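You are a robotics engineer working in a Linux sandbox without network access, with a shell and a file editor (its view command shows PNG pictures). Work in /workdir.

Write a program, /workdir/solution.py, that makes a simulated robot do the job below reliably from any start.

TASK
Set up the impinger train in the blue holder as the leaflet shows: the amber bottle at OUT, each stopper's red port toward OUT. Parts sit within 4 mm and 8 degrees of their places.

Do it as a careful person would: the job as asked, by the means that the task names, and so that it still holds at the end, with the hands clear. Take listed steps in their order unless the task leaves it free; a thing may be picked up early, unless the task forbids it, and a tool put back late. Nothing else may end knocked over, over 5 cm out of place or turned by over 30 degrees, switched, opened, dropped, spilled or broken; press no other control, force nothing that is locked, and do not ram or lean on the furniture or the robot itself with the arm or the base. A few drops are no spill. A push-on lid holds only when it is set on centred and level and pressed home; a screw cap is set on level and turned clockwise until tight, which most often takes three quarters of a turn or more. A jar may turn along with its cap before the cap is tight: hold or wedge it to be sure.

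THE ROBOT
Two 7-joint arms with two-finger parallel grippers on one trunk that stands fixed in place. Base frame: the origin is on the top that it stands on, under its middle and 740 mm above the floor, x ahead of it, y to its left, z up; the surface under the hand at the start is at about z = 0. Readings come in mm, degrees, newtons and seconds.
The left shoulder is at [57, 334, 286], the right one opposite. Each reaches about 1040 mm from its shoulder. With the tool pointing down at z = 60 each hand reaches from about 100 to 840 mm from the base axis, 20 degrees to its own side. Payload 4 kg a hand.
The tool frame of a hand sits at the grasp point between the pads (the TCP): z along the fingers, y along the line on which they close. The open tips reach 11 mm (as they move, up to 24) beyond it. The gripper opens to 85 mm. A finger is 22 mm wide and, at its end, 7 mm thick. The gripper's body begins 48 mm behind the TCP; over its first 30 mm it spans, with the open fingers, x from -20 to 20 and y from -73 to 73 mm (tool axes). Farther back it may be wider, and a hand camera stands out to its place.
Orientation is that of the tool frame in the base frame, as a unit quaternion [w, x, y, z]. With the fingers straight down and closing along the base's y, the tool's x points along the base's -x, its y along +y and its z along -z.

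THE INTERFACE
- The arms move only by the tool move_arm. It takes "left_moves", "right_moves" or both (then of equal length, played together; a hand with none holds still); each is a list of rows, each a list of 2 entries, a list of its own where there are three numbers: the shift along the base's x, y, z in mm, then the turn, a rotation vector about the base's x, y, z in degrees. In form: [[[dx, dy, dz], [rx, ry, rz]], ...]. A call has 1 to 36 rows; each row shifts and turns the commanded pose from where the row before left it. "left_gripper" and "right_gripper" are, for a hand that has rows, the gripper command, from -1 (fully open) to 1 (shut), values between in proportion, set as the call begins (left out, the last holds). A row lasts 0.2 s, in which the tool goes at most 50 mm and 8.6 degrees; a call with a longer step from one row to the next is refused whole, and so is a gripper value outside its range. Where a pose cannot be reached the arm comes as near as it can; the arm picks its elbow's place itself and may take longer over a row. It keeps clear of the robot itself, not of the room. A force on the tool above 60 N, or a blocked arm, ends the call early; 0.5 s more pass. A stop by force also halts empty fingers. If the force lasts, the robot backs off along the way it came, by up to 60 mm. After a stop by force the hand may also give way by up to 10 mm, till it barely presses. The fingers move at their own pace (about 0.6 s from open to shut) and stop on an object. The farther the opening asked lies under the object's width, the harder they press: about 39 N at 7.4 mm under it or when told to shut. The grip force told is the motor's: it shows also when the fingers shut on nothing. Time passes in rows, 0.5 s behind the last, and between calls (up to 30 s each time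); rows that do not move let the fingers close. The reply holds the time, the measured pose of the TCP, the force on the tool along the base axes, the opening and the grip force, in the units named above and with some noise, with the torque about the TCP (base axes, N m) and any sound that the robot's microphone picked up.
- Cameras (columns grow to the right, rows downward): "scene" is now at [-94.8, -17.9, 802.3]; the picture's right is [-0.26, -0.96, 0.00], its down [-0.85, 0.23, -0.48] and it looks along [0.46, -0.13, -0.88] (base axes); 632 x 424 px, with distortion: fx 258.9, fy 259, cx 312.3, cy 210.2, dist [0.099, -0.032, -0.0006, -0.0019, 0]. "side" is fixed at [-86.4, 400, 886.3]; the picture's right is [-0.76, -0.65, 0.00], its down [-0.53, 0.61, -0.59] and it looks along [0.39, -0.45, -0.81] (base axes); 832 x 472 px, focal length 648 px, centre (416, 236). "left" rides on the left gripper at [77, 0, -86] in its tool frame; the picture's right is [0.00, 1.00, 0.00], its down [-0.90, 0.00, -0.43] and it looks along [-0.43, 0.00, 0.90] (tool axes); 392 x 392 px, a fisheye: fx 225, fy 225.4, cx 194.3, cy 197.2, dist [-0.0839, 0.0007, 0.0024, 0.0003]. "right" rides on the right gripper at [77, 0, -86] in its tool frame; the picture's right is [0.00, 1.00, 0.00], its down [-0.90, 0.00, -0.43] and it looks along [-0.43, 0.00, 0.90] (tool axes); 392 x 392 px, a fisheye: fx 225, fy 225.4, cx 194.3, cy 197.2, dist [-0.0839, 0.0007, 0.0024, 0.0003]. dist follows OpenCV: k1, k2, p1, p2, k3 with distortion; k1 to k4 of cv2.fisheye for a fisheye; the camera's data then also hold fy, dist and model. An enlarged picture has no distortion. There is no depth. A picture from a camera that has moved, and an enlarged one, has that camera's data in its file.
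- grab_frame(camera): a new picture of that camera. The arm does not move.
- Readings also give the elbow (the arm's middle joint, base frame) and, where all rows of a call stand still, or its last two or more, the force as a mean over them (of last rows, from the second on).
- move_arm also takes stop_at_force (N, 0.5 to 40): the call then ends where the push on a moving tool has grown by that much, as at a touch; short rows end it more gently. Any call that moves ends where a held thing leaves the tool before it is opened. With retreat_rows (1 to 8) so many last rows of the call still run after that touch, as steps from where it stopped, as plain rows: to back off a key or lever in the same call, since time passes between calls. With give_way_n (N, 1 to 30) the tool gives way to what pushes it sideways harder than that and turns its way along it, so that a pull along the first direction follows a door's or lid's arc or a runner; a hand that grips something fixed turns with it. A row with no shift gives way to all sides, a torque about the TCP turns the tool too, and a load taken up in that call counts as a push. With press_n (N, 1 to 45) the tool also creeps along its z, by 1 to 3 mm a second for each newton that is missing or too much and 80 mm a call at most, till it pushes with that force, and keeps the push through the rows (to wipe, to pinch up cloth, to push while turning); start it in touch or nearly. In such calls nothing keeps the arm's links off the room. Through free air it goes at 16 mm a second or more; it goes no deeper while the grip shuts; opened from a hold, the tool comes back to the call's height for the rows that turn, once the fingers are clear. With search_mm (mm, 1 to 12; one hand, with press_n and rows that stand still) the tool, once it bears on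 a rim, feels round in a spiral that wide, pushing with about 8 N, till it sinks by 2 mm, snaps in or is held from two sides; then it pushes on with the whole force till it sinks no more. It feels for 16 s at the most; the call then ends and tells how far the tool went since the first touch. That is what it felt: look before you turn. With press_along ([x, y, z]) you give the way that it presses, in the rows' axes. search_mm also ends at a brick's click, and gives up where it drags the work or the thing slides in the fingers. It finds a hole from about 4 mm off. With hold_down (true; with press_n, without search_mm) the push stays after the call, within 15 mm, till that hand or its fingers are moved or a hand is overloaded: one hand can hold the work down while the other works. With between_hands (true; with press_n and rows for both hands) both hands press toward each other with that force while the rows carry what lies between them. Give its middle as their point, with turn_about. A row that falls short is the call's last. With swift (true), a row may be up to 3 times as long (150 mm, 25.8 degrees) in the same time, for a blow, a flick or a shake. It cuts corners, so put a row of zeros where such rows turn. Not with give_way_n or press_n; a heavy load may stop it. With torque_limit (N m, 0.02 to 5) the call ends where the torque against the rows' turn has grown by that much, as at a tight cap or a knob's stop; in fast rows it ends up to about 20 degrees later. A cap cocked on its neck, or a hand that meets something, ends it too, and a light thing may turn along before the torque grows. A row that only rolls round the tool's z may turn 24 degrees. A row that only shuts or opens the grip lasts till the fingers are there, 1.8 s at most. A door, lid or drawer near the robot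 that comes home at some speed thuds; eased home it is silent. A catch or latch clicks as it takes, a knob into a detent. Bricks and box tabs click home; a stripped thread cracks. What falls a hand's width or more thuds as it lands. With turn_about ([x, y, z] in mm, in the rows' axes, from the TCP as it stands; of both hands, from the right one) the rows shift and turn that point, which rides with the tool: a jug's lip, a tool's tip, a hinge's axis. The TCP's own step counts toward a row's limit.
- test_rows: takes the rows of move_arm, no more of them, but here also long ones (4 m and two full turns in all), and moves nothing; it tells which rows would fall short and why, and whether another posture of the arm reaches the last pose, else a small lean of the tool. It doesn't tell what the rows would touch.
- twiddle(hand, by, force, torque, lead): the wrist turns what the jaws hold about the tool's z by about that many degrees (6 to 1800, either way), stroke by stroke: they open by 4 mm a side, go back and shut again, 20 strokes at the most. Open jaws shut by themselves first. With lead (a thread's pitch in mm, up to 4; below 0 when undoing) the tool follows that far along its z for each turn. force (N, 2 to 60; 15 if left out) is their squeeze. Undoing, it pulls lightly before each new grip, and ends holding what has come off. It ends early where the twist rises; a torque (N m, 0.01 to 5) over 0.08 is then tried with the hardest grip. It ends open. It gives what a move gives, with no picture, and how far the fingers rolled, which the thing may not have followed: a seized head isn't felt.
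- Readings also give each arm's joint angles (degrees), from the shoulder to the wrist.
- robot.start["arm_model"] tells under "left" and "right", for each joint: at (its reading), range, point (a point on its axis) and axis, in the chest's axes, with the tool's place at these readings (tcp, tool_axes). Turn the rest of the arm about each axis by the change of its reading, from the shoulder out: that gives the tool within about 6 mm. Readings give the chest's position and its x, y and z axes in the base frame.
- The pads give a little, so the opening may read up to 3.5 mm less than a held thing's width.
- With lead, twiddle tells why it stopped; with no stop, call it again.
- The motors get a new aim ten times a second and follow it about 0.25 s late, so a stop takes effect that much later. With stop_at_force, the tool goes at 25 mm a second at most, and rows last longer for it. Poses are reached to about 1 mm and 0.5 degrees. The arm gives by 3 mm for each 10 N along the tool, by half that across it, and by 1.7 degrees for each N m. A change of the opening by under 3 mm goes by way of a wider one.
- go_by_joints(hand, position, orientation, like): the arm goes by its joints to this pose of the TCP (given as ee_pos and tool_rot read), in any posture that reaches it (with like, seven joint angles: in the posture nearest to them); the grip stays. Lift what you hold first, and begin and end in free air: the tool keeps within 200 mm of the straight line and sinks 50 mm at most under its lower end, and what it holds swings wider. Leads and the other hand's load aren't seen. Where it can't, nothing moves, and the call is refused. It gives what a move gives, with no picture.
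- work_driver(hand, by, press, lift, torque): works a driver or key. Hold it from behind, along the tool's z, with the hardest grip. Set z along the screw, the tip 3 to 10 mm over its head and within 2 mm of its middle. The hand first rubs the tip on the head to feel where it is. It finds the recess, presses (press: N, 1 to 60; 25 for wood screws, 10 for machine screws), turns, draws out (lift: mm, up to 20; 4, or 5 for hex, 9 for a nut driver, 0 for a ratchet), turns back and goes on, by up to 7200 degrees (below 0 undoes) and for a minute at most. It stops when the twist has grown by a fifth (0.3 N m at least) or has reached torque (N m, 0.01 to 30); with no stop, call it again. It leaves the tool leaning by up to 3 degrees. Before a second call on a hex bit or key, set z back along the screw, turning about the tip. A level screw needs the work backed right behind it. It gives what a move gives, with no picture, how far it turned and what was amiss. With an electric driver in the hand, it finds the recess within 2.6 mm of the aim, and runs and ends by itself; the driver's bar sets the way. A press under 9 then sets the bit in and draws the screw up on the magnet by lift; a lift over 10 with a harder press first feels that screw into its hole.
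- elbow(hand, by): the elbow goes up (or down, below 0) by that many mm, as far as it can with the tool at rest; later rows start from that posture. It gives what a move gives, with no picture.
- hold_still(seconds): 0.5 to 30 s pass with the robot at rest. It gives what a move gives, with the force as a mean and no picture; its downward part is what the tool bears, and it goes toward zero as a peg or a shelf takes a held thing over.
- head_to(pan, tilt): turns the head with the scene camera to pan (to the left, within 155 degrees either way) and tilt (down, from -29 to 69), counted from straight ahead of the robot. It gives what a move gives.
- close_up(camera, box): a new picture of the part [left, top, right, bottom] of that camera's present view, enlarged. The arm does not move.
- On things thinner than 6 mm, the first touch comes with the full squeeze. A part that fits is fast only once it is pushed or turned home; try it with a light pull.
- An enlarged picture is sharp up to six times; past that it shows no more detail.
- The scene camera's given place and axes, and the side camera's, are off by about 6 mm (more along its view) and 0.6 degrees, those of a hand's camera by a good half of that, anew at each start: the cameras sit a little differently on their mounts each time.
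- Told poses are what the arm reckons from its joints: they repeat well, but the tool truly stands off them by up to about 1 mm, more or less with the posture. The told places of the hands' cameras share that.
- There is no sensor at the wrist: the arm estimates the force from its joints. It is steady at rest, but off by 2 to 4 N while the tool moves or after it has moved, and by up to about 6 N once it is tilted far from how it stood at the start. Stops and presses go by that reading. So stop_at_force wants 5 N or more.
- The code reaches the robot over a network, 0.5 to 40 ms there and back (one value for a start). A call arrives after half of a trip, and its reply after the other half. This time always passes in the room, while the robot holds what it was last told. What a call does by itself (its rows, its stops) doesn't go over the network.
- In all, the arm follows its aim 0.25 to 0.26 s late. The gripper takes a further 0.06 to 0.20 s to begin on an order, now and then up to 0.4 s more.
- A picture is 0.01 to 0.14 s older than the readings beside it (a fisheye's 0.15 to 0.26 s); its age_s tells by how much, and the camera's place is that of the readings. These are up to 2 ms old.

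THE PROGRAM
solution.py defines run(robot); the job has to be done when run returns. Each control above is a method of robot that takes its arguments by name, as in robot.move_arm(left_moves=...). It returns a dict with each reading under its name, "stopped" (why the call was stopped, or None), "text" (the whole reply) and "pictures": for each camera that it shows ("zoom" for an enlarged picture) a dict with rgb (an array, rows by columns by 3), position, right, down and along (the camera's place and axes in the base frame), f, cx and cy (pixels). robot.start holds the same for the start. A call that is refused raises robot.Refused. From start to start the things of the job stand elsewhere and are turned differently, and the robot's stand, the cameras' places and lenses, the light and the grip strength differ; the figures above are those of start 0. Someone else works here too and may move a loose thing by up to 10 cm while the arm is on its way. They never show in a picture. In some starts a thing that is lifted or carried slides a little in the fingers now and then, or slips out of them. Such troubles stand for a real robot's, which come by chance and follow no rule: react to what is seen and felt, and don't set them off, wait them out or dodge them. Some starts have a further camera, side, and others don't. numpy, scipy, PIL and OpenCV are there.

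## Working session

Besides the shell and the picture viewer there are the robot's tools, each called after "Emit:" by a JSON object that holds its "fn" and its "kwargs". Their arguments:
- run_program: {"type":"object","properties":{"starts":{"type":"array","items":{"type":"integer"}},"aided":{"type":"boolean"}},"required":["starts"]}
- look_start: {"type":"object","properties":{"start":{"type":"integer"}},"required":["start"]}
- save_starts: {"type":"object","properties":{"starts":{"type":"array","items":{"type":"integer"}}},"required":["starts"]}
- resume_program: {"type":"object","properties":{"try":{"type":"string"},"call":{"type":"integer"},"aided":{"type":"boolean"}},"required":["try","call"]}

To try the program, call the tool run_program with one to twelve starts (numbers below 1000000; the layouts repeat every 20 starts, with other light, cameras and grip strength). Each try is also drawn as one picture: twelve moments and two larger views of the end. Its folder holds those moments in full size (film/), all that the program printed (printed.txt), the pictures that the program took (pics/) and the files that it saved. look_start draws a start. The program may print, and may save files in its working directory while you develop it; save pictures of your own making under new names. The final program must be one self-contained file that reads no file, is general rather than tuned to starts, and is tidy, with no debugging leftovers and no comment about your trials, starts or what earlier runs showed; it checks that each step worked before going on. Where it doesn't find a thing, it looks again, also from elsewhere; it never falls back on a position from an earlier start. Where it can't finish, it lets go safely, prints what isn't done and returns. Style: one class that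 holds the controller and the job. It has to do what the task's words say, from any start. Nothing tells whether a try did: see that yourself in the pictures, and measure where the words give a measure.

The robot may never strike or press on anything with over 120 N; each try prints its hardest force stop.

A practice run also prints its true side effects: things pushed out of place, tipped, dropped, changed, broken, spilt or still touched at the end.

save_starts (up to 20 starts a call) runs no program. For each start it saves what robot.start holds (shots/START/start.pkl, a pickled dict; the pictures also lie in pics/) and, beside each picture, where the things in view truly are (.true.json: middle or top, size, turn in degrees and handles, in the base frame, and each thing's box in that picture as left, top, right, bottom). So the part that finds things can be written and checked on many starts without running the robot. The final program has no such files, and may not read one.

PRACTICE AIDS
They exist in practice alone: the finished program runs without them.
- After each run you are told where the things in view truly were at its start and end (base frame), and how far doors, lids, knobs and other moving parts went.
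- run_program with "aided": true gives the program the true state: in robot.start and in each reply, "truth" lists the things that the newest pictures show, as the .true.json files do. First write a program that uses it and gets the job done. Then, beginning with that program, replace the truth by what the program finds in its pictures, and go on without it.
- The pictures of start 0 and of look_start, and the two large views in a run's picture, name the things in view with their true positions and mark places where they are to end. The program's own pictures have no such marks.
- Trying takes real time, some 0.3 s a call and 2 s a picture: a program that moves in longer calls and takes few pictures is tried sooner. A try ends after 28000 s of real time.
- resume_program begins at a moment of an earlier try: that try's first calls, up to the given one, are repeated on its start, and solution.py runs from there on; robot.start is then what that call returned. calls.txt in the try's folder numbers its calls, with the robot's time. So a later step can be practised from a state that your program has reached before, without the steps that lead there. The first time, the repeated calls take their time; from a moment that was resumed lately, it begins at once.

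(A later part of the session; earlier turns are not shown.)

```bash
cd /workdir && sed -n 1,330p src/e_job.py
```

```text
# ---------------------------------------------------------------- the job

STILL = [[0, 0, 0], [0, 0, 0]]
OPENING, RELEASE = 14, 8  # how much wider than a part the fingers open to take it and to let it go
GAP = 5  # how far over its socket a part is measured for the last time
DETOUR = 400  # the cost of setting a part down to take it anew
TRIES, SURVEYS = 12, 9


def without(things, *left_out):
    return [thing for thing in things if all(thing is not other for other in left_out)]


def downward(*steps):
    return [[[0, 0, -float(step)], [0, 0, 0]] for step in steps]


def outside(beyond):
    """The distance to a box from how far a point lies beyond each pair of its faces."""
    return length(np.maximum(beyond, 0)) + np.minimum(beyond.max(-1), 0)


class ImpingerJob:
    """Drives the robot through the leaflet's steps. A step that goes wrong raises RuntimeError and is tried again."""

    def __init__(self, robot):
        self.robot = robot
        self.troubles = RuntimeError, ValueError, robot.Refused
        self.now = robot.start
        self.lenses = {}
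        self.mounts = {hand: CAMERA for hand in HANDS}
        self.shunned = {hand: [] for hand in HANDS}
        self.hand = None
        self.order = None
        self.held = None
        self.dropped = None
        self.holder = None
        self.fixtures = []
        self.loose = []
        self.slots = []
        self.surveys = 0

    # ------------------------------------------------------------ the controller

    def call(self, control, **arguments):
        reply = getattr(self.robot, control)(**arguments)
        if "left_ee_pos" in reply:
            self.now = reply
        return reply

    def reading(self, name):
        return self.now[f"{self.hand}_{name}"]

    def tool(self):
        return rigid(Rotation.from_quat(np.roll(self.reading("tool_rot"), -1)).as_matrix(), self.reading("ee_pos"))

    def switch_to(self, hand):
        self.hand = hand
        self.order = self.tool()

    def play(self, rows, width=None, **options):
        """Runs rows on the working hand and keeps track of its commanded pose; returns why they were stopped."""
        if width is not None:
            options[f"{self.hand}_gripper"] = float(np.clip(1 - 2 * width / 85, -1, 1))
        stopped = None
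        while rows and not stopped:
            batch, rows = rows[:36], rows[36:]
            stopped = self.call("move_arm", **{f"{self.hand}_moves": batch}, **options)["stopped"]
            for step, twist in batch:
                self.order = placed(turn(twist) @ self.order, self.order[:3, 3] + step)
            astray = stopped or apart(self.order, self.tool()) > 1.8
            self.order = between(self.order, self.tool(), 1 if astray else 0.3)
        if self.held and self.reading("width") < self.held.width - 4:
            name, self.held, self.dropped = self.held.kind.name, None, self.tool()[:3, 3]
            raise RuntimeError(f"the {name} left the fingers")
        return stopped

    def rows_to(self, poses, pace):
        """Rows that go straight from the commanded pose to each of these in turn."""
        legs = zip([self.order, *poses], poses)
        return [row for leg in legs if apart(*leg) > 0.05 for row in rows_along(leg, pace)] + [STILL]

    def rise(self, height, pace):
        self.play(self.rows_to([shift(z=height) @ self.order], pace))

    def creep(self, *poses):
        """Goes straight through the poses at a crawl; tells whether the hand met something on the way."""
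        if self.play(self.rows_to(poses, 5), stop_at_force=9):
            return True
        self.confirm(poses[-1])
        return False

    def confirm(self, pose):
        """Gives up the step, and shuns this pose from now on, unless the hand has got there."""
        if apart(self.tool(), pose) > 6:
            self.shunned[self.hand].append(pose)
            raise RuntimeError("the arm fell short")

    def climb(self):
        """Goes up to where the arm can swing freely, edging toward the middle of its reach if it has to."""
        for edge in (0, 20, 40, 60, 80):
            height = 340 - self.order[2, 3]
            if height < 15:
                return
            inward = unit((self.aloft(self.order) - self.order)[:3, 3] * [1, 1, 0])
            self.play(self.rows_to([shift(*edge * inward + height * Z) @ self.order], 30))
        raise RuntimeError("the arm cannot get up")

    def by_joints(self, pose):
        side = HANDS[self.hand]
        like = posture(self.hand, pose)[0] * [-side, 1, 1, 1, side, 1, -side]
        self.call("go_by_joints", hand=self.hand, position=pose[:3, 3].tolist(), like=like.tolist(),
                  orientation=np.roll(Rotation.from_matrix(pose[:3, :3]).as_quat(), 1).tolist())
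        self.order = self.tool()

    def aloft(self, pose):
        """A pose high above the table from which the arm gets to this one."""
        way = bearing(pose[:3, 3] - shoulder(self.hand))
        roll = np.clip(posture(self.hand, pose)[0][6], -150, 150)
        return shift(*shoulder(self.hand)[:2]) @ turn(way * Z) @ shift(420, 0, 400) @ turn(roll * Z) @ OUTWARD

    def travel(self, pose, width=None):
        """Goes up, round and down to a pose, clear of all that is known."""
        for again in (False, True):
            if again or abs(self.reading("joint angles")[2]) > 75:
                self.climb()
                self.by_joints(self.aloft(pose))
            roll = -HANDS[self.hand] * self.reading("joint angles")[6]
            arc = self.lifted(swing(self.hand, self.order, pose, roll))
            rows = self.rows_to([arc[0]], 35)[:-1] + rows_along(arc, 42)
            rows += rows_along([arc[-1], pose], 24) if arc[-1][2, 3] > pose[2, 3] + 0.1 else []
            stopped = self.play(rows + [STILL], width)
            if stopped:
                raise RuntimeError(f"the arm was stopped: {stopped}")
            if apart(self.tool(), pose) < 6:
                break
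        self.confirm(pose)

    def balls(self, hand):
        """A hand and what it holds as balls in the tool frame."""
        balls = tool_balls(round(self.now[f"{hand}_width"]))
        return np.vstack([balls, part_balls(self.held.kind, self.held.pose)]) if self.held else balls

    def lifted(self, arc):
        """The arc, raised until the hand and what it holds pass over everything."""
        balls = self.balls(self.hand)
        near = length((arc[0] - arc[-1])[:2, 3]) < 110 and length(turn_of(arc[0] @ inverse(arc[-1]))) < 35
        gaps = self.obstacles(fixed=False)
        wanted = min(20, gaps(arc[[0, -1]], balls).min() - 1) if near else 20
        hanging = -(arc[:, 2, :3] @ balls[:, :3].T - balls[:, 3]).min()
        ends = arc[[0, -1], 2, 3]
        for height in np.arange(ends.min() if near else 135 + hanging, 480, 15):
            arc[:, 2, 3] = np.linspace(*np.maximum(ends, height), len(arc))
            if gaps(arc, balls).min() >= wanted:
                break
        return arc

    def parking(self):
        side = HANDS[self.hand]
        return shift(300, 620 * side, 420) @ turn(-40 * side * Z) @ OUTWARD

    def use(self, hand):
        """Makes this the working hand; the other one waits out of the way."""
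        if hand != self.hand:
            if apart(self.order, self.parking()) > 10:
                self.travel(self.parking())
            self.switch_to(hand)

    # ------------------------------------------------------------ cameras

    def look(self, point, radius, camera=None):
        """An enlarged picture of what lies within a radius of a point."""
        camera = camera or self.hand
        lens = self.lenses[camera]
        pose = self.tool() @ self.mounts[camera] if camera in HANDS else camera_pose(lens)
        rim = apply(inverse(pose), point) + radius * np.array([X, Y, -X, -Y])
        angles = np.arctan2(length(rim[:, :2]), rim[:, 2])
        spans = angles * (1 + lens["dist"][0] * angles ** 2) if camera in HANDS else np.tan(np.minimum(angles, 1.3))
        pixels = lens["f"] * spans[:, None] * unit(rim[:, :2]) + [lens["cx"], lens["cy"]]
        size = np.array(lens["rgb"].shape[1::-1])
        half = np.clip(np.ptp(pixels, axis=0).max() / 2, 20, size.min() / 2)
        middle = np.clip(pixels.mean(0), half, size - half)
        shot = self.call("close_up", camera=camera, box=[*(middle - half).tolist(), *(middle + half).tolist()])
        shot = next(iter(shot["pictures"].values()))
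        pose = camera_pose(shot) @ (inverse(CAMERA) @ self.mounts[camera] if camera in HANDS else np.eye(4))
        return picture(shot["rgb"], pose, shot["f"], (shot["cx"], shot["cy"]))

    def look_at(self, points, margin):
        """A picture of the hand's camera that takes in all these points."""
        eye = (self.tool() @ self.mounts[self.hand])[:3, 3]
        rays = unit(np.array(points) - eye)
        a, b = rays[list(np.unravel_index((rays @ rays.T).argmin(), (len(rays),) * 2))]
        distance = length(points[0] - eye)
        return self.look(eye + distance * unit(a + b), distance * length(a - b) / 2 + margin)

    def frame(self, camera):
        self.lenses[camera] = self.call("grab_frame", camera=camera)["pictures"][camera]

    def calibrate(self):
        """Finds how the hand's camera sits on its mount from the finger pads that it sees."""
        self.frame(self.hand)
        for twist in (0, 60, -60):
            if twist:
                self.travel(self.parking() @ turn(twist * Z))
            views = []
            for width, points, radius in ((85, [(0, -45, -8), (0, 45, -8)], 28), (40, [(0, 0, 5)], 42)):
                self.play([STILL] * 4, width)
                for point in points:
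                    pic = self.look(apply(self.tool(), point), radius)
                    views.append((picture(pic.rgb, CAMERA, pic.focal, pic.centre), pad_edges(self.reading("width"))))
            shifts = shifts_within((7, 7, 14), (0.5, 0.5, 1.5)) @ CAMERA[:3, :3].T
            pose = best_shift(views, np.eye(4), shifts, 2.0, blur=2.5)[1]
            pose = align(views, pose, CAMERA, (3, 3, 4, 0.3, 0.3, 0.3), (6, 4, 3, 2, 2), 1.0)
            if min(agreement(pic, form, pose) for pic, form in views) > 0.4:
                self.mounts[self.hand] = inverse(pose) @ CAMERA
                return
        raise RuntimeError(f"the {self.hand} camera does not show its fingers")

    def screen(self, *shown):
        """Tells which points the hand, the holder or a part other than those shown hides from an eye."""
        tool, width = self.tool(), self.reading("width")
        others = [(part.kind, part.pose) for part in without(self.seated(), *shown)]
        others += [(part.kind, tool @ part.pose) for part in without([self.held], None, *shown)]
        into_holder = inverse(self.holder.pose @ HOLDER.middle)

        def hides(points, eye):
            covered = behind_fingers(tool, width, points, eye)
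            covered |= outside(abs(apply(into_holder, points)) - HOLDER.half) < -1
            for what, pose in others:
                if len(points) and length((points - pose[:3, 3])[:, :2]).min() < 110:
                    covered |= hidden(what.form.opaque, apply(inverse(pose), points), apply(inverse(pose), eye))
            return covered
        return hides

    def viewpoint(self, hand, point, tips, like=None):
        """The cheapest pose, with its cost, from which the hand sees a point from above, its tips at this height."""
        outward = bearing(point - shoulder(hand))
        like = outward if like is None else bearing(like[:3, 0] - like[:3, 2] * like[2, 0] / like[2, 2])
        poses, costs = [], []
        choices = grid(range(-180, 180, 20), (20, 60, 100, 140), (0, 45, 100), (0, 18))
        for way, back, rise, lean in choices.reshape(-1, 4):
            pose = turn(lean * apply(turn(outward * Z), Y)) @ turn((like + way) * Z) @ OUTWARD
            poses.append(placed(pose, (point - back * pose[:3, 0]) * [1, 1, 0] + (tips + 22 + rise) * Z))
            costs.append(abs(way) / 5 + abs(back - 20) / 5 + rise / 3 + lean)
        poses = np.array(poses)
        slack = posture(hand, poses)[1]
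        costs = np.array(costs) + np.where(slack > 0, 2 * np.maximum(0, 10 - slack), np.inf)
        gaps, balls = self.obstacles(), self.balls(hand)
        screens = [s for s in self.solids(True) if length((s.start - point)[:2]) > 35]
        best = np.inf, None
        for i in np.argsort(costs):
            if costs[i] >= best[0]:
                break
            camera = poses[i] @ CAMERA
            if angle_between(point - camera[:3, 3], camera[:3, 2]) < 42 and gaps(poses[i:i + 1], balls)[0] > 8:
                cost = costs[i] + 15 * hidden(screens, point + 12 * np.array([X, Y, -X, -Y]), camera[:3, 3]).sum()
                best = min(best, (cost, poses[i]), key=lambda option: option[0])
        return best

    def go_over(self, point, tips, width=85, like=None):
        """Takes the hand that is best placed over a point, if any is; like is a hand with its next pose."""
        options = []
        for hand in HANDS:
            liked = bool(like) and like[0] == hand
            cost, pose = self.viewpoint(hand, point, tips, like[1] if liked else None)
            cost += length((point - shoulder(hand))[:2]) / 10 + 12 * (hand != self.hand) - 60 * liked
            options.append((cost, hand, pose))
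        _, hand, pose = min(options, key=lambda option: option[0])
        if pose is not None:
            self.use(hand)
            self.travel(pose, width)
        return pose is not None

    def sight(self, part, reach, freedom):
        """Measures a part that is not in the hand from where the hand is; returns how well it shows."""
        form = seen_as(part.kind, part.pose)
        corners = apply(part.pose, np.vstack([end for s in form.solids for end in s.ends]))
        middle = (corners.min(0) + corners.max(0)) / 2
        pic = self.look(middle, length(corners - middle).max() + 16)
        frame = inverse(part.pose) @ shift(*mark_of(part))
        part.pose, score = locate(pic, form, [part.pose], frame, (reach, reach, 0), freedom, self.screen(part))
        return score

    # ------------------------------------------------------------ what stands where

    def seated(self, until=None):
        """The parts of the train as it stands now, or as it will stand when a slot's turn has come."""
        return without([slot.part for slot in self.slots if slot.done or until and slot.number < until.number], None)

    def solids(self, fixed, skip=(), until=None):
        """The parts, and with fixed the robot's own columns, as solids in the base frame."""
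        parts = without([part for part in self.loose if part.score > 0.42] + self.seated(until), *skip)
        return ROBOT * fixed + [solid(*apply(part.pose, [s.start, s.start + s.long * s.axes[2]]), max(s.radii))
                                for part in parts for s in part.kind.form.solids]

    def obstacles(self, skip=(), fixed=True, until=None):
        """A function that gives, for each tool pose, how far its balls stay from everything."""
        solids = self.solids(fixed, skip, until)
        starts, axes = np.array([[s.start, s.axes[2]] for s in solids]).reshape(-1, 2, 3).transpose(1, 0, 2)
        halves, radii = np.array([[s.long / 2, max(s.radii)] for s in solids]).reshape(-1, 2).T
        middles, spans = starts + halves[:, None] * axes, (60 + halves + radii)[:, None]
        boxes = [(inverse(thing.pose @ thing.kind.middle), thing.kind.half) for thing in self.fixtures]

        def gaps(poses, balls):
            points = np.einsum("pij,bj->pbi", poses[:, :3, :3], balls[:, :3]) + poses[:, None, :3, 3]
            gap = points[..., 2] + 8
            for into, half in boxes:
                gap = np.minimum(gap, outside(abs(apply(into, points)) - half))
            points = points.reshape(-1, 3)
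            close = ((middles > points.min(0) - spans) & (middles < points.max(0) + spans)).all(1)
            if close.any():
                along = points @ axes[close].T - (middles * axes)[close].sum(1)
                squared = (points ** 2).sum(1)[:, None] - 2 * points @ middles[close].T + (middles[close] ** 2).sum(1)
                side = np.sqrt(np.maximum(squared - along ** 2, 0)) - radii[close]
                away = outside(np.stack([side, abs(along) - halves[close]], -1))
                gap = np.minimum(gap, away.min(1).reshape(gap.shape))
            return (gap - balls[:, 3]).min(1)
        return gaps

    def prepare(self):
        """Takes both hands out of the way and calibrates their cameras."""
        for hand in HANDS:
            self.switch_to(hand)
            self.rise(400 - self.order[2, 3], 40)
        for hand in sorted(HANDS, key=lambda hand: -self.now[f"{hand}_ee_pos"][1] * HANDS[hand]):
            self.switch_to(hand)
            self.by_joints(self.parking())
        for hand in HANDS:
```

```bash
cd /workdir && sed -n 331,800p src/e_job.py
```

```text
            self.use(hand)
            self.calibrate()

    def head_on(self, point, radius):
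        self.call("head_to", pan=float(bearing(point + 90 * X)), tilt=60)
        self.frame("scene")
        return self.look(point, radius, "scene")

    def find_station(self):
        """Finds the holder, its OUT end and the fixed things around it."""
        for x, y in ((300, -200), (300, 150), (300, -500), (300, 450), (550, -300), (550, 300)):
            holder = holder_in(self.head_on(np.array([x, y, HOLDER_TOP]), 300))
            if holder is not None:
                break
        else:
            raise RuntimeError("the blue holder is not in sight")
        pic = self.head_on(holder[:3, 3], 190)
        holder = next(pose for pose in (holder_in(pic), holder) if pose is not None)
        self.holder = SimpleNamespace(kind=HOLDER, pose=holder)
        self.fixtures = [self.holder]
        for what, guess, radius, reach in ((LEAFLET, shift(0, 200), 380, 140), (PLATE, shift(200), 230, 100)):
            pic_of = self.look(apply(holder @ guess @ what.middle, (0, 0, what.half[2])), radius, "scene")
            pose = spot(pic_of, what.form, holder @ guess, reach, range(-14, 15, 2), 4)
            if pose is not None or what is LEAFLET:
                self.fixtures.append(SimpleNamespace(kind=what, pose=holder @ guess if pose is None else pose))
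        top = apply(holder, HOLDER_TOP * Z)
        for tips in (260, 330):
            exact = holder_in(self.look(top, 150)) if self.go_over(top, tips) else None
            if exact is not None:
                break
        else:
            raise RuntimeError("the hand's camera does not show the holder")
        exact = exact if exact[:3, 0] @ holder[:3, 0] > 0 else exact @ turn(180 * Z)
        for thing in self.fixtures:
            thing.pose = shift(*(exact - holder)[:3, 3]) @ thing.pose
        self.holder.pose = exact if shows_arrow(pic, holder) else exact @ turn(180 * Z)
        self.slots = train(self.holder)
        for slot in self.slots:
            if slot.kind is not TUBE:
                slot.part = SimpleNamespace(kind=FITTED if slot.kind is STOPPER else slot.kind, pose=self.target(slot))

    def note(self, pic, close, fallen):
        """Enters the loose parts in a picture into the map; a close one overrules what was seen before."""
        gaps, fingers = self.obstacles(self.loose), self.screen()

        def in_sight(point, eye):
            ray = point + np.arange(2, min(eye[2] - point[2], 260), 6)[:, None] * (eye - point) / (eye - point)[2]
            return (length((point - self.holder.pose[:3, 3])[:2]) < 700 and not fingers(point[None], eye)[0]
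                    and gaps(np.eye(4)[None], np.pad(ray, ((0, 0), (0, 1))))[0] > 0)

        for old in self.loose * close:
            if in_full(pic, old.kind, old.pose) and in_sight(mark_of(old), pic.eye):
                pose = resting_fit(pic, old.kind, old.pose, 1.5, fingers)
                old.score = min(old.score, agreement(pic, seen_as(old.kind, pose), pose, 1.5, fingers))
        settled = without(KINDS, *[slot.kind for slot in self.slots if not slot.done])
        finds = detect(pic, without(KINDS, *settled), in_sight, fingers, fallen)
        for part in finds:
            rivals = [old for old in self.loose if overlap(part, old)]
            part.misses = max([old.misses for old in rivals if old.kind is part.kind], default=0)
            if all(part.score + 0.25 * (close and old.kind is part.kind) > old.score for old in rivals):
                self.loose = without(self.loose, *rivals) + [part]
        self.loose = [part for part in self.loose if part.score > 0.3 + 0.3 * any(part.kind is k for k in settled)]
        return [part for part in self.loose if any(part is find for find in finds)]

    def scan(self, point, again):
        """The loose parts around a point of the table."""
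        return self.note(self.look(point, 165), again, again) if self.go_over(point, 290) else []

    def survey(self, wanted=None):
        """Looks over the table around the holder, from other places each time, until the wanted kind shows."""
        again = self.surveys > 0
        aside = (0, 110, 55, 165)[self.surveys % 4]
        self.surveys += 1
        lanes = np.arange(-440 - 220 * again, 441 + 220 * again, 220) + aside + self.holder.pose[1, 3]
        reaches = np.arange(115 - aside / 2, 620 + 100 * again, 215)
        cells = [np.array([x, y, 20]) for i, y in enumerate(lanes) for x in reaches[::(-1) ** i]]
        leaflets = [inverse(thing.pose) for thing in self.fixtures if thing.kind is LEAFLET]
        for cell in cells[::1 if self.hand == "right" else -1]:
            if any(abs(x) < 120 and y > 100 for x, y, _ in (apply(into, cell) for into in leaflets)):
                continue
            if any(part.kind is wanted and part.score > 0.45 for part in self.scan(cell, again)):
                return
        tubes = np.array([part.pose[:3, 3] for part in self.loose if part.kind is TUBE and part.pose[2, 2] > 0.9])
        tubes = tubes[length(tubes - np.median(tubes, 0)) < 90] if len(tubes) else tubes
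        if len(tubes) > 1 and not any(thing.kind is RACK for thing in self.fixtures):
            along = np.linalg.svd(tubes - tubes.mean(0))[2][0]
            self.fixtures.append(SimpleNamespace(kind=RACK, pose=shift(*tubes.mean(0)[:2]) @ turn(bearing(along) * Z)))

    def doubt(self, part):
        """A cost for trusting a find that is faint, far from the holder or has been missed before."""
        away = length((part.pose - self.holder.pose)[:2, 3])
        return 1500 * max(0, 0.55 - part.score) + 5 * max(0, away - 480) + 300 * part.misses

    def seek(self, slot):
        """A loose part for a slot, seen afresh from above."""
        if self.dropped is not None:
            place, self.dropped = self.dropped, None
            self.scan(np.append(place[:2], 15), True)
        while True:
            parts = [part for part in self.loose if part.kind is slot.kind]
            if not parts:
                if self.surveys == SURVEYS:
                    raise RuntimeError(f"no {slot.kind.name} is in sight")
                self.survey(slot.kind)
                continue
            parts = sorted(parts, key=self.doubt)[:4]
            part = self.revisit(min(parts, key=lambda p: min(self.plan(p, slot).cost, 500) + self.doubt(p)), slot)
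            if part:
                return part

    def revisit(self, part, slot):
        """Looks at a part afresh from above; gives it as it stands now, or None if it is gone."""
        point, way = mark_of(part), self.plan(part, slot)
        if self.go_over(point, 215 + 0.4 * point[2], 60, way.hand and (way.hand, part.pose @ way.grasp)):
            finds = self.note(self.look(point, 125), True, slot.tries > 1 or part.pose[2, 2] < 0.9)
            finds = [find for find in finds if find.kind is slot.kind]
            if finds:
                return min(finds, key=lambda find: length(mark_of(find) - point) - 300 * find.score)
        self.loose = without(self.loose, part)
        return None

    # ------------------------------------------------------------ planning

    def skew(self, part):
        """By how much a seated part has to turn to point toward OUT."""
        return wrap(bearing(self.holder.pose[:3, 0]) - bearing(part.pose[:3, 0]))

    def target(self, slot):
        """Where a slot's part belongs. Going in there, it also draws a slightly skewed stopper straight."""
        mouths = np.array([apply(below.part.pose @ turn(np.clip(self.skew(below.part), -6, 6) * Z), socket)
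                           for below, socket in slot.sockets])
        way = bearing(mouths[1] - mouths[0] if len(mouths) > 1 else self.holder.pose[:3, 0])
        return shift(*mouths.mean(0) - slot.depth * Z) @ turn(way * Z)

    def strain(self, hand, tools, width, gaps, rise):
        """How awkward and how tight it is to get to each of these tool poses, and up from there."""
        top = max(rise + 30, 200 - tools[:, 2, 3].min())
        slack = posture(hand, np.array([tools, shift(z=top / 2) @ tools, shift(z=top) @ tools]))[1].min(0)
        fit = (slack > 0) & (lean_of(tools) < STEEPEST + 4)
        costs = np.where(fit, 4 * np.maximum(0, 12 - slack), np.inf)
        for pose in self.shunned[hand]:
            costs += 150 * (length((tools - pose)[:, :3, 3]) < 70) * (tools[:, :3, 2] @ pose[:3, 2] > 0.97)
        if fit.any():
            tools = tools[fit]
            steps = tools, shift(z=5) @ tools, shift(z=25) @ tools, tools @ shift(z=-25), tools @ shift(z=-50)
            room = gaps(np.vstack(steps), tool_balls(width)).reshape(len(steps), -1)
            costs[fit] += np.where(room.min(0) > 0.3, 2 * np.maximum(0, 8 - room[1:].min(0)) ** 2, np.inf)
        return costs

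    def way_in(self, hand, slot, grasp, width, gaps):
        """The cost of the best turn about its axis with which a part, held so, goes into its slot, and that turn.

        It favours a wrist in mid range and a camera on the OUT side, where the train is not built yet.
        """
        spins = np.array([turn(angle * Z) for angle in range(0, 360, slot.kind.period)])
        tools = self.target(slot) @ spins @ grasp
        costs = self.strain(hand, tools, round(width) + RELEASE, gaps, slot.depth)
        costs += abs(posture(hand, tools)[0][:, 6]) / 15 + 8 * (1 - tools[:, :3, 0] @ self.holder.pose[:3, 0])
        return costs.min(), spins[costs.argmin()]

    def plan(self, part, slot, later=False):
        """The best hand and grasp to take a part to its slot, or to a free spot if none leads there.

        With later, the part is taken only when the slot's turn has come.
        """
        gaps, at_slot = self.obstacles([part], until=slot if later else None), self.obstacles([part], until=slot)
        ways = grasps(part.kind, part.pose)
        tools = np.array([part.pose @ way.grasp for way in ways])
        rng = np.random.default_rng(slot.tries)
        options = []
        for hand in HANDS:
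            reach = sum(length((thing.pose[:3, 3] - shoulder(hand))[:2]) for thing in (part, self.holder))
            extra = reach / 25 + 10 * (hand != self.hand)
            options += [(way.cost + extra + 25 * part.misses * rng.random(), hand, way)
                        for way, slack in zip(ways, posture(hand, tools)[1]) if slack > 0]
        best = SimpleNamespace(cost=np.inf, hand=None)
        for cost, hand, way in sorted(options, key=lambda option: option[0]):
            if cost >= best.cost:
                break
            cost += self.strain(hand, (part.pose @ way.grasp)[None], way.width + OPENING, gaps, slot.depth)[0]
            if cost < best.cost:
                cost += min(self.way_in(hand, slot, way.grasp, way.width, at_slot)[0], DETOUR + 3 * lean_of(way.grasp))
                if cost < best.cost:
                    best = SimpleNamespace(**{**vars(way), "cost": cost, "hand": hand})
        return best

    def free_spot(self, slot):
        """A resting pose beside the holder for the held part, from which it can be taken to its slot."""
        held, gaps = self.held, self.obstacles()
        stances = [placed(held.origin, held.origin[2, 3] * Z)] * int(held.origin[2, 2] < 0.9)
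        stances += [np.eye(4)] * (held.kind is not TUBE)
        stances += [] if stances else held.kind.rests[1][:1]
        spots = np.array([self.holder.pose @ shift(x, y) for x in range(-320, 321, 40) for y in (-150, -115, 110)])
        spots = spots[(gaps(spots, np.array([[0, 0, 60, 50]])) > 0) & (spots[:, 0, 3] > 150)]
        poses = np.array([spot @ turn(way * Z) @ shift(*-apply(stance, held.point)[:2]) @ stance
                          for spot in spots for way in range(0, 360, 30) for stance in stances]).reshape(-1, 4, 4)
        costs = self.strain(self.hand, poses @ inverse(held.pose), round(held.width) + RELEASE, gaps, 40)
        costs += np.random.default_rng(slot.tries).uniform(0, 20, len(poses)) + 100 * (poses[:, 2, 2] < 0.9)
        options = [(costs[i] + self.plan(SimpleNamespace(kind=held.kind, pose=poses[i], misses=0), slot, True).cost, i)
                   for i in np.argsort(costs)[:12] if np.isfinite(costs[i])]
        if not options:
            raise RuntimeError(f"there is no room to set the {held.kind.name} down")
        return poses[min(options)[1]]

    # ------------------------------------------------------------ taking and putting

    def grip(self, part, slot):
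        """Closes the fingers on a part; returns how it is held."""
        what, way = part.kind, self.plan(part, slot)
        part.misses += 1
        if not way.hand:
            raise RuntimeError(f"the fingers cannot get at the {what.name}")
        self.use(way.hand)
        self.travel(part.pose @ way.grasp @ shift(z=-40), way.width + OPENING)
        freedom = np.array([3, 3, 0, 0, 0, 0 if part.pose[2, 2] > 0.9 and what.period == 15 else 6])
        if self.sight(part, 7, freedom) < 0.42:
            part.score = min(part.score, 0.5) - 0.1
            raise RuntimeError(f"the {what.name} is not where it was")
        if self.creep(part.pose @ way.grasp @ shift(z=-38), part.pose @ way.grasp):
            raise RuntimeError(f"the fingers met something on their way to the {what.name}")
        if self.sight(part, 2.4, freedom / 2) < 0.3:
            raise RuntimeError(f"the {what.name} is not between the fingers")
        if apart(self.order, part.pose @ way.grasp) > 0.9:
            self.creep(part.pose @ way.grasp)
        self.play([STILL] * 4, max(0, way.width - 9))
        if abs(self.reading("width") - way.width) > 3.5:
            raise RuntimeError(f"the fingers did not get the {what.name}")
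        pose = inverse(self.tool()) @ part.pose
        return SimpleNamespace(kind=what, pose=shift(y=-apply(pose, way.point)[1]) @ pose, point=way.point,
                               width=self.reading("width"), origin=part.pose)

    def pick_up(self, part, slot):
        self.held = self.grip(part, slot)
        self.loose = without(self.loose, part)
        self.rise(135 if part.kind is TUBE else 40, 12)

    def check_grip(self, pic):
        """Measures how the held part sits in the fingers, and gives up the step if it has slid."""
        held, tool, screen = self.held, self.tool(), self.screen(self.held)
        what, pose = held.kind, tool @ held.pose
        closing = held.pose[1, :3]
        across = unit(np.cross(closing, Z))
        frame = rigid(np.stack([across, closing, np.cross(across, closing)], 1), held.point)
        rolling = X * (what is BEND and held.width < 20) + Z * (what is STOPPER)
        turns = np.array([0.5, 1.5, 1.5 * (what.period > 15)])
        found, score = locate(pic, what.form, [pose], frame, (1.8, 1.2, 0), [1, 0.7, 0.2, *turns + rolling], screen)
        if score < 0.62:
            rolls = range(-24, 25, 8) if rolling.any() else [0]
            drops = range(0, 25 if what.width == 36 else 9, 8)
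            guesses = [pose @ frame @ shift(z=-drop) @ turn(tilt * Y) @ turn(roll * rolling) @ inverse(frame)
                       for drop in drops for tilt in range(-24, 25, 6) for roll in rolls]
            freedom = [3, 0.7, 4.5, *turns + 3 * Y + 5 * rolling]
            slid, better = locate(pic, what.form, guesses, frame, (7, 0, 4.2), freedom, screen)
            found = slid if better > max(score + 0.07, 0.35) else found
        held.pose = inverse(tool) @ found
        if apart(found @ frame, pose @ frame) > 6:
            raise RuntimeError(f"the {what.name} slid in the fingers")

    def aim(self, slot, reach, least):
        """Measures the sockets and the held part in one picture; tells whether the sockets showed well enough."""
        tool = self.tool()
        points = [apply(self.target(slot), slot.depth * Z), (tool @ self.held.pose)[:3, 3], tool[:3, 3]]
        points += [apply(below.part.pose, socket) for below, socket in slot.sockets]
        pic = self.look_at(points, 44 if slot.kind.width > 30 else 31)
        self.check_grip(pic)
        shown = True
        for below, socket in slot.sockets:
            part = below.part
            freedom = [3, 3, 0, 0, 0, 0.3 if part is self.holder else 4 * (part.kind.period == 360)]
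            pose, score = locate(pic, part.kind.form, [part.pose], shift(*socket), (reach, reach, 0), freedom,
                                 self.screen(part))
            shown &= score > least
            part.pose = pose if score > least else part.pose
        return shown

    def stand_off(self, hover, slot):
        """A pose beside and above this one from which the camera sees the sockets past the held part."""
        aside = unit(hover[:3, 0] * [1, 1, 0]) * (32 + slot.kind.width)
        gaps, balls = self.obstacles(), self.balls(self.hand)
        for share in (1, 0.6, 0):
            for rise in range(20, 100, 10):
                pose = shift(*(rise * Z - share * aside)) @ hover
                across = np.linspace(shift(z=-12) @ pose, shift(z=rise - 12) @ hover, 6)
                if posture(self.hand, pose)[1] > 0 and gaps(across, balls).min() > 4:
                    return pose
        return shift(z=40) @ hover

    def insert(self, slot, spin):
        """Puts the held part into its sockets and pushes it home."""
        def tool_at(height):
            return shift(z=height) @ self.target(slot) @ spin @ inverse(self.held.pose)

        self.travel(self.stand_off(tool_at(slot.depth + GAP), slot))
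        if not self.aim(slot, 5, 0.38):
            raise RuntimeError(f"the socket for the {slot.kind.name} does not show")
        hover = tool_at(slot.depth + GAP)
        self.creep(placed(hover, np.append(hover[:2, 3], self.order[2, 3])), hover)
        self.aim(slot, 1.8, 0.55)
        strides = int(np.ceil((slot.depth - 12) / 5))
        rows = downward(*[1.5] * 9, *np.diff(np.linspace(12, slot.depth, strides + 1)), *[1.5] * 12)
        felt = self.play(self.rows_to([tool_at(slot.depth + GAP)], 5) + rows, stop_at_force=12)
        felt = felt or self.reading("ft_force")[2] > 6
        robust = slot.kind.width > 30 or slot.jams > 0
        if felt and robust and (self.tool() - tool_at(0))[2, 3] > 4:
            self.play([STILL] * 3, press_n=15, search_mm=3 + min(slot.jams, 2), press_along=[0, 0, -1])
        if not felt or not -6.5 < (self.tool() - tool_at(0))[2, 3] < 4:
            slot.jams += 1
            raise RuntimeError(f"the {slot.kind.name} does not go in")

    def release(self, held):
        """Opens the fingers and backs off; returns the part as it was left."""
        part = SimpleNamespace(kind=held.kind, pose=self.tool() @ held.pose, score=0.6, misses=0)
        self.held = None
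        self.play([STILL] * 3, held.width + RELEASE)
        self.play(self.rows_to([self.order @ shift(z=-40)], 10))
        return part

    def set_down(self, pose):
        """Lowers the held part by feel to a resting pose and lets it go."""
        clear = 110 if self.held.kind is TUBE and pose[2, 2] > 0.9 else 30
        self.travel(shift(z=clear) @ pose @ inverse(self.held.pose))
        self.check_grip(self.look(apply(self.tool() @ self.held.pose, self.held.kind.mark), 60))
        if not self.creep(*[shift(z=height) @ pose @ inverse(self.held.pose) for height in (clear - 2, 4)]):
            self.play(downward(*[1] * 12), stop_at_force=6)
        self.loose.append(self.release(self.held))

    def shows_seated(self, slot):
        """Whether a slot's part shows in its place, from where the hand is or else from above."""
        part, place = slot.part, self.target(slot)[:3, 3]
        upright = placed(turn(bearing(part.pose[:3, 0]) * Z), place)
        for least in (0.45, 0.33):
            part.pose = upright
            if self.sight(part, 3.6, [1.5, 1.5, 0, 0, 0, 4 * (part.kind.period > 15)]) > least:
                return True
            if least > 0.4:
                self.go_over(apply(upright, part.kind.mark), 215)
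        return False

    def straighten(self, slot):
        """Turns a seated stopper until its red port points toward OUT."""
        for _ in range(3):
            part = slot.part
            if abs(self.skew(part)) < (4.5 if part.kind is STOPPER else 6):
                return
            held = self.grip(part, slot)
            self.creep(part.pose @ turn(self.skew(part) * Z) @ inverse(part.pose) @ self.order)
            slot.part = self.release(held)
            self.shows_seated(slot)

    def fill(self, slot):
        """One try at a slot."""
        if not self.held:
            self.pick_up(self.seek(slot), slot)
        cost, spin = self.way_in(self.hand, slot, inverse(self.held.pose), self.held.width, self.obstacles())
        if np.isinf(cost) or (slot.jams == 3 and slot.kind is not TUBE):
            self.set_down(self.free_spot(slot))
            slot.jams += slot.jams == 3
            return
        self.insert(slot, spin)
        slot.part, slot.done = self.release(self.held), True
        self.inspect(slot)
        if slot.kind is TUBE:
            slot.part, slot.sockets[0][0].part.kind = None, FITTED

    def inspect(self, slot):
        """Opens a slot again if its part does not show there, and sets a stopper straight that is turned."""
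        if not self.shows_seated(slot):
            slot.done, self.dropped = False, self.target(slot)[:3, 3]
            raise RuntimeError(f"the {slot.part.kind.name} does not show in its place")
        if slot.kind is STOPPER:
            self.straighten(slot)

    def move_aside(self, part, slot):
        """Moves a part to a free spot if the train would come to stand in the fingers' way."""
        if self.plan(part, slot, True).cost > self.plan(part, slot).cost + 60:
            part = self.revisit(part, slot)
            if part:
                self.pick_up(part, slot)
                self.set_down(self.free_spot(slot))

    def attempt(self, step, *arguments):
        """Runs a step and tells whether it ran through; after a mishap the hand backs off upward."""
        try:
            step(*arguments)
            return True
        except self.troubles as trouble:
            print(trouble)
        try:
            if not self.held:
                self.play([STILL] * 3, min(85, self.reading("width") + RELEASE))
            self.rise(np.clip(270 - self.order[2, 3], 0, 130), 15)
        except self.troubles as trouble:
            print(trouble)
        return False

    def make_room(self):
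        """Takes the small parts away that stand too close to the holder."""
        for slot in {slot.kind.name: slot for slot in self.slots if slot.depth == PLUG}.values():
            for _ in range(3):
                for part in self.loose:
                    beside = (abs(apply(inverse(self.holder.pose), mark_of(part))[:2]) < (190, 100)).all()
                    if beside and part.kind is slot.kind and part.score > 0.42 and not self.held:
                        self.attempt(self.move_aside, part, slot)
                self.put_away()

    def build(self):
        """Fills the open slots in order and then looks the train over; tells whether there is more to do."""
        for slot in self.slots:
            while not slot.done:
                if slot.tries == TRIES:
                    return False
                slot.tries += 1
                self.attempt(self.fill, slot)
        for slot in self.slots:
            if slot.depth == PLUG:
                self.attempt(self.go_over, mark_of(slot.part), 205)
                self.attempt(self.inspect, slot)
        return not all(slot.done for slot in self.slots)

    def put_away(self):
        """Puts a part that is still held back where it was, or else on a free spot."""
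        for back in (True, False, True, False):
            if self.held:
                slot = next(slot for slot in self.slots if slot.kind is self.held.kind)
                self.attempt(lambda: self.set_down(self.held.origin if back else self.free_spot(slot)))

    def run(self):
        if all(self.attempt(step) for step in (self.prepare, self.find_station, self.survey)):
            self.make_room()
            while not self.held and self.build():
                print("going over the train again")
        self.put_away()
        self.attempt(self.travel, self.parking())
        undone = [slot.kind.name for slot in self.slots if not slot.done] if self.slots else ["everything"]
        undone += ["turning a stopper's red port toward OUT" for part in self.seated()
                   if part.kind.colour == "red" and abs(self.skew(part)) > 7]
        print("not done: " + ", ".join(undone) if undone else "the train is set up")


def run(robot):
    ImpingerJob(robot).run()
```

```bash
cd /workdir && cat tools/devwrap.py tools/lg.sh tools/fv.py tools/dev.py tools/build.sh tools/slides.py; ls runs | tail -20
```

```text
# ================= development logging (not part of the final file)
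import pickle as _pk, time as _tm, traceback as _tb
np.set_printoptions(suppress=True, linewidth=200, precision=1)
_LOG = open('log.txt', 'w'); _FITS = []; _CALLS = []; _J = [None]
def _say(*a):
    print(*a, file=_LOG, flush=True)
_print0 = print
def print(*a, **k):
    if 'file' not in k and _J[0]: _print0('  !!', *a, file=_LOG, flush=True); a = (f'[{_J[0].step.split(" ")[0]}]', str(a[0])[:60])
    _print0(*a, **k)
_locate0 = locate
def _name(form):
    return next((k.name for k in KINDS if k.form is form), 'head' if form is TUBE_HEAD else 'holder' if form is HOLDER.form else 'fitted')
def _truth(name, pose):
    key = {'clear bottle': 'clear', 'amber bottle': 'amber', 'head': 'dip', 'dip tube': 'dip', 'glass bend': 'bend', 'inlet filter': 'filter', 'hose barb': 'barb', 'fitted': 'stopper'}.get(name, name)
    c = apply(pose, [0, 0, {'clear': 50, 'amber': 50, 'dip': 58, 'filter': 23, 'barb': 23}.get(key, 20)])
    T = [t for t in _J[0].truth if key in t['name']]
    if not T: return f'c {c} yaw {bearing(pose[:3, 0]):.1f} tilt {angle_between(pose[:3, 2], Z):.1f}'
    t = min(T, key=lambda t: length(c - t['centre']))
    return f"c {c} err {c - t['centre']} yaw {bearing(pose[:3, 0]):.1f}/{t.get('yaw')} tilt {angle_between(pose[:3, 2], Z):.1f}/{t.get('tilt')}"
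def locate(pic, form, guesses, frame, reach, freedom, screen):
    p, s = _locate0(pic, form, guesses, frame, reach, freedom, screen)
    j = _J[0]; import sys
    who = sys._getframe(1).f_code.co_name
    if who == 'sight': who = sys._getframe(2).f_code.co_name
    pose = guesses[0] if len(guesses) == 1 else j.tool() @ j.held.pose
    n = _name(form); d = inverse(pose @ frame) @ p @ frame; who += '*' * (len(guesses) > 1)
    _say(f'   fit #{getattr(pic, "n", 0)} {who} {n} s {s:.2f} d {d[:3, 3]} r {turn_of(d)}', _truth(n, p))
    _FITS.append(dict(n=[getattr(pic, 'n', 0)], name=n, who=who, guess=pose, pose=p, score=s, frame=frame, reach=reach, freedom=freedom, tool=j.tool(), width=j.reading('width'),
                      cams=[(pic.pose, pic.focal, pic.centre)], held=j.held and (j.held.kind.name, j.held.pose, j.held.point, j.held.width), holder=j.holder.pose, hand=j.hand,
                      parts=[(p.kind.name, p.pose) for p in j.seated()], step=j.step))
    return p, s
def _short(parts):
    return ' '.join(f"{p.kind.name.split()[0][:5]}{'' if p.pose[2,2] > .9 else '_L'}({p.pose[0,3]:.0f},{p.pose[1,3]:.0f}):{p.score*100:.0f}" for p in parts)
_Base = ImpingerJob
class ImpingerJob(_Base):
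    def __init__(self, robot):
        super().__init__(robot); _J[0] = self; self.truth = robot.start.get('truth', []); self.n = 0; self.t0 = _tm.time(); self.step = ''
    def call(self, control, **k):
        self.n += 1
        try: r = super().call(control, **k)
        except self.robot.Refused as e:
            _say(self.n, control, 'REFUSED', e); raise
        self.truth = r.get('truth', self.truth)
        _CALLS.append((self.n, control, k, {a: b for a, b in r.items() if a != 'pictures'}))
        if control in ('move_arm', 'go_by_joints'):
            rows = k.get(f'{self.hand}_moves', []); d = np.sum([x[0] for x in rows], 0) if rows else ''
            extra = [l for l in r['text'].split('\n') if not l.startswith(('t:', 'left_', 'right_', 'chest', 'head pan', 'left joints', 'right joints'))]
            _say(self.n, f't{r["t"]:.0f}', self.hand[0], control[:4], len(rows), d, {a: (round(b, 2) if isinstance(b, float) else b) for a, b in k.items() if 'moves' not in a and control == 'move_arm'} or '',
                 '->', np.array(self.reading('ee_pos')), 'F', np.array(self.reading('ft_force')), 'w', self.reading('width'), self.reading('grip_force'), r['stopped'] or '', ' | '.join(extra)[:300])
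        return r
    def look(self, *a, **k):
        p = super().look(*a, **k); p.n = self.n; return p
    def note(self, pic, *a, **k):
        f = super().note(pic, *a, **k)
        _say(f'   note #{pic.n}', _short(f))
        _FITS.append(dict(n=[pic.n], name='note', who='note', cams=[(pic.pose, pic.focal, pic.centre)], finds=[(p.kind.name, p.pose, p.score) for p in f], step=self.step, tool=self.tool(), width=self.reading('width'),
                          holder=self.holder.pose, fixtures=[(('HOLDER', 'LEAFLET', 'PLATE', 'RACK')[[t.kind is k for k in (HOLDER, LEAFLET, PLATE, RACK)].index(True)], t.pose) for t in self.fixtures],
                          loose=[(p.kind.name, p.pose, p.score) for p in self.loose], parts=[(p.kind.name, p.pose) for p in self.seated()], hand=self.hand))
        return f
    def plan(self, part, slot, later=False):
        way = super().plan(part, slot, later); import sys
        if sys._getframe(1).f_code.co_name == 'move_aside': _say(f'  room? {part.kind.name} {part.pose[:3,3]} later {later} {way.hand} cost {way.cost:.0f}')
        if sys._getframe(1).f_code.co_name == 'grip':
            _say(f'  take {part.kind.name} {part.pose[:3,3]} {way.hand} cost {way.cost:.0f}', way.hand and f'lean {lean_of(part.pose@way.grasp):.0f}/{lean_of(way.grasp):.0f} w {way.width}')
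        return way
    def set_down(self, pose):
        _say('  set down', pose[:3, 3], 'up', pose[:3, 2]); return super().set_down(pose)
    def attempt(self, step, *a):
        slot = a[-1] if a and hasattr(a[-1], 'sockets') else None
        if slot:
            i = [s is slot for s in self.slots].index(True)
            self.step = f'{i + {"inspect": 20, "move_aside": 40}.get(step.__name__, 0)} {step.__name__} {slot.kind.name} try {slot.tries}'
            _say(f'== {self.step} real {_tm.time() - self.t0:.0f} cpu {_tm.process_time():.0f}')
        def traced(*a):
            try: step(*a)
            except ValueError: _say(_tb.format_exc()); raise
        try: return super().attempt(traced, *a)
        finally: self.dump()
    def survey(self, *a):
        super().survey(*a)
        _say('MAP', _short(self.loose))
        _say('FIX', [(t.pose[:3, 3].round(1).tolist(), round(float(bearing(t.pose[:3, 0])), 1)) for t in self.fixtures])
    def dump(self):
        _pk.dump(dict(fits=_FITS, calls=_CALLS, mounts=self.mounts), open('dev.pkl', 'wb'))
    def run(self):
        try: super().run()
        except Exception:
            _say(_tb.format_exc()); _print0(_tb.format_exc()[-600:])
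        _say('END real', round(_tm.time() - self.t0), 'cpu', round(_tm.process_time())); self.dump()
#!/bin/bash
# usage: lg.sh run from to   (compact log between step numbers)
awk -v a="$2" -v b="$3" '/^== /{on=($2>=a && $2<=b)} on' /workdir/runs/$1/log.txt | sed -E 's/stopped in row ([0-9]+) \([a-z]+ hand\): the force on the tool changed.*/STOP \1/; s/\[ +/[/g; s/ +/ /g; s/ \]/]/g; s/.(left|right)_gripper.: /g/; s/.stop_at_force.: /saf/; s/, .press_along.: \[0, 0, -1\]//; s/ move / /; s/-0\. /0 /g; s/-0\.\]/0]/g; s/\. / /g; s/\.\]/]/g'
exec(open('tools/dev.py').read())
from PIL import Image
FORMS={k.name:k.form for k in KINDS}; FORMS['head']=TUBE_HEAD; FORMS['holder']=HOLDER.form; FORMS['fitted']=FITTED.form; KN={k.name:k for k in KINDS}
_D={}
def dev(run):
    if run not in _D: _D[run]=pickle.load(open(f'/workdir/runs/{run}/dev.pkl','rb'))
    return _D[run]
_Z={}
def rgbof(run,n):
    if run not in _Z: _Z[run]=dict(zip([c[0] for c in dev(run)['calls'] if c[1]=='close_up'],sorted(glob.glob(f'/workdir/runs/{run}/pics/*_zoom.png'),key=lambda f:int(f.split('/')[-1].split('_')[0]))))
    return np.array(Image.open(_Z[run][n]).convert('RGB'))
def fits(run,n): return [f for f in dev(run)['fits'] if f['n'][-1]==n]
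def picof(run,n):
    f=fits(run,n)[0]; p=picture(rgbof(run,n),*f['cams'][-1]); return p
OFF=1
def screen_of(f,extra=()):
    def hides(points,eye):
        c=behind_fingers(f['tool'],f['width'],points,eye)
        for name,pose in extra: c|=hidden(KN[name].form.opaque,apply(inverse(pose),points),apply(inverse(pose),eye))
        return c
    return hides
def show(run,n,scale=1.25,draw=True):
    pic=picof(run,n); F=fits(run,n)
    if F[0]['name']=='note': return drawfit(pic,[(FORMS[a],p) for a,p,s in F[0]['finds']]*draw,scale,2.5,text=f'{n}')
    return drawfit(pic,[(FORMS[f['name']],f['pose']) for f in F]*draw,scale,1.5,screen_of(F[0]),.8,f'{n} '+' '.join(f"{f['score']:.2f}" for f in F))
if __name__=='__main__':
    ims=[]; draw=True
    for a in sys.argv[1:]:
        if a=='raw': draw=False
        elif '_' in a: run=a
        else: ims.append(show(run,int(a),draw=draw))
    mont('tmp/a.png',ims,4)
import sys,glob,pickle,json,time
sys.path.insert(0,'/workdir/tools')
import numpy as np
np.set_printoptions(suppress=True,linewidth=200,precision=2)
from mont import mont
exec(''.join(open(f).read() for f in sorted(glob.glob('/workdir/src/*.py'))))
def frompic(p,c=np.eye(4)):
    M=np.stack([p['right'],p['down'],p['along']],1); u,_,vt=np.linalg.svd(M); T=np.eye(4); T[:3,:3]=u@vt; T[:3,3]=p['position']
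    return picture(p['rgb'],T@c,p['f'],(p['cx'],p['cy']))
def loadpic(path,c=np.eye(4)):
    from PIL import Image
    p=json.load(open(path[:-4]+'.json')); p['rgb']=np.array(Image.open(path).convert('RGB')); return frompic(p,c)
def drawfit(pic,items,scale=1.5,step=1.0,screen=None,gamma=1,text=''):
    im=cv2.resize((255*(pic.rgb/255)**gamma).astype(np.uint8),None,fx=scale,fy=scale,interpolation=cv2.INTER_CUBIC)
    for form,pose in items:
        for u in outline(pic,form,pose,step,screen)[1]:
            cv2.circle(im,tuple(np.round(((u+.5)*scale-.5)*16).astype(int)),12,(0,255,255),-1,cv2.LINE_AA,4)
    if text: cv2.putText(im,text,(3,14),0,.45,(255,0,255),1,cv2.LINE_AA)
    return im
def truth0(s):
    seen={}
    for f in glob.glob(f'/workdir/shots/{s%20}/pics/*.true.json'):
        d=json.load(open(f)); d=d['things'] if isinstance(d,dict) and 'things' in d else d
        for t in d: seen[(t['name'],tuple(t['centre']))]=t
    return list(seen.values())
#!/bin/bash
cd /workdir
cat src/*.py > solution.py
if [ "$1" != final ]; then cat tools/devwrap.py >> solution.py; fi
if [ -n "$2" ]; then cat "$2" >> solution.py; fi
python3 -c "import solution" && wc -l solution.py
exec(open('tools/dev.py').read())
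def toolof(r,h):
    p=shift(*r[h+'_ee_pos']); p[:3,:3]=Rotation.from_quat(np.roll(r[h+'_tool_rot'],-1)).as_matrix(); return p
for run in sys.argv[1:]:
    D=pickle.load(open(f'runs/{run}/dev.pkl','rb')); cur=None; ncar=0; out=[]
    for n,c,k,r in D['calls']:
        if c!='move_arm' or 'truth' not in r: continue
        h='left' if 'left_moves' in k else 'right'; T=toolof(r,h)
        if r[h+'_grip_force']<8 or r[h+'_width']<3:
            if cur and cur['free'] and h+'_gripper' not in k: out.append(f"{cur['name']} LOST call {n} at {T[:3,3]} {r['stopped']}")
            cur=None; continue
        near=[t for t in r['truth'] if length(np.array(t['centre'])-T[:3,3])<85 and abs(apply(inverse(T),t['centre'])[1])<9 and (not cur or t['name']==cur['name'])]
        if not near: continue
        t=min(near,key=lambda t:length(np.array(t['centre'])-T[:3,3]-(0 if not cur else T[:3,:3]@cur['p']))); p=apply(inverse(T),t['centre'])
        if cur is None: cur=dict(name=t['name'],p=p,tilt=t['tilt'],free=True,T=T); ncar+=1; continue
        if 'stop_at_force' in k or 'press_n' in k: cur['free']=False
        dt=angle_between(T[:3,2],cur['T'][:3,2])
        if cur['free'] and (length(p-cur['p'])>1.9 or abs(t['tilt']-cur['tilt'])>2+dt): out.append(f"{t['name']} call {n} rows {len(k[h+'_moves'])} slide {p-cur['p']} tilt {cur['tilt']}->{t['tilt']} grip {r[h+'_grip_force']}")
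        cur.update(p=p,tilt=t['tilt'],T=T)
    print(run,ncar,'carries'); [print('   ',o) for o in out]
008_start0
008_start19
008_start2
008_start20
008_start3
008_start5
008_start6
008_start7
009_start1
009_start10
009_start13
009_start14
009_start15
009_start16
009_start18
009_start19
009_start3
009_start4
009_start5
009_start8
```

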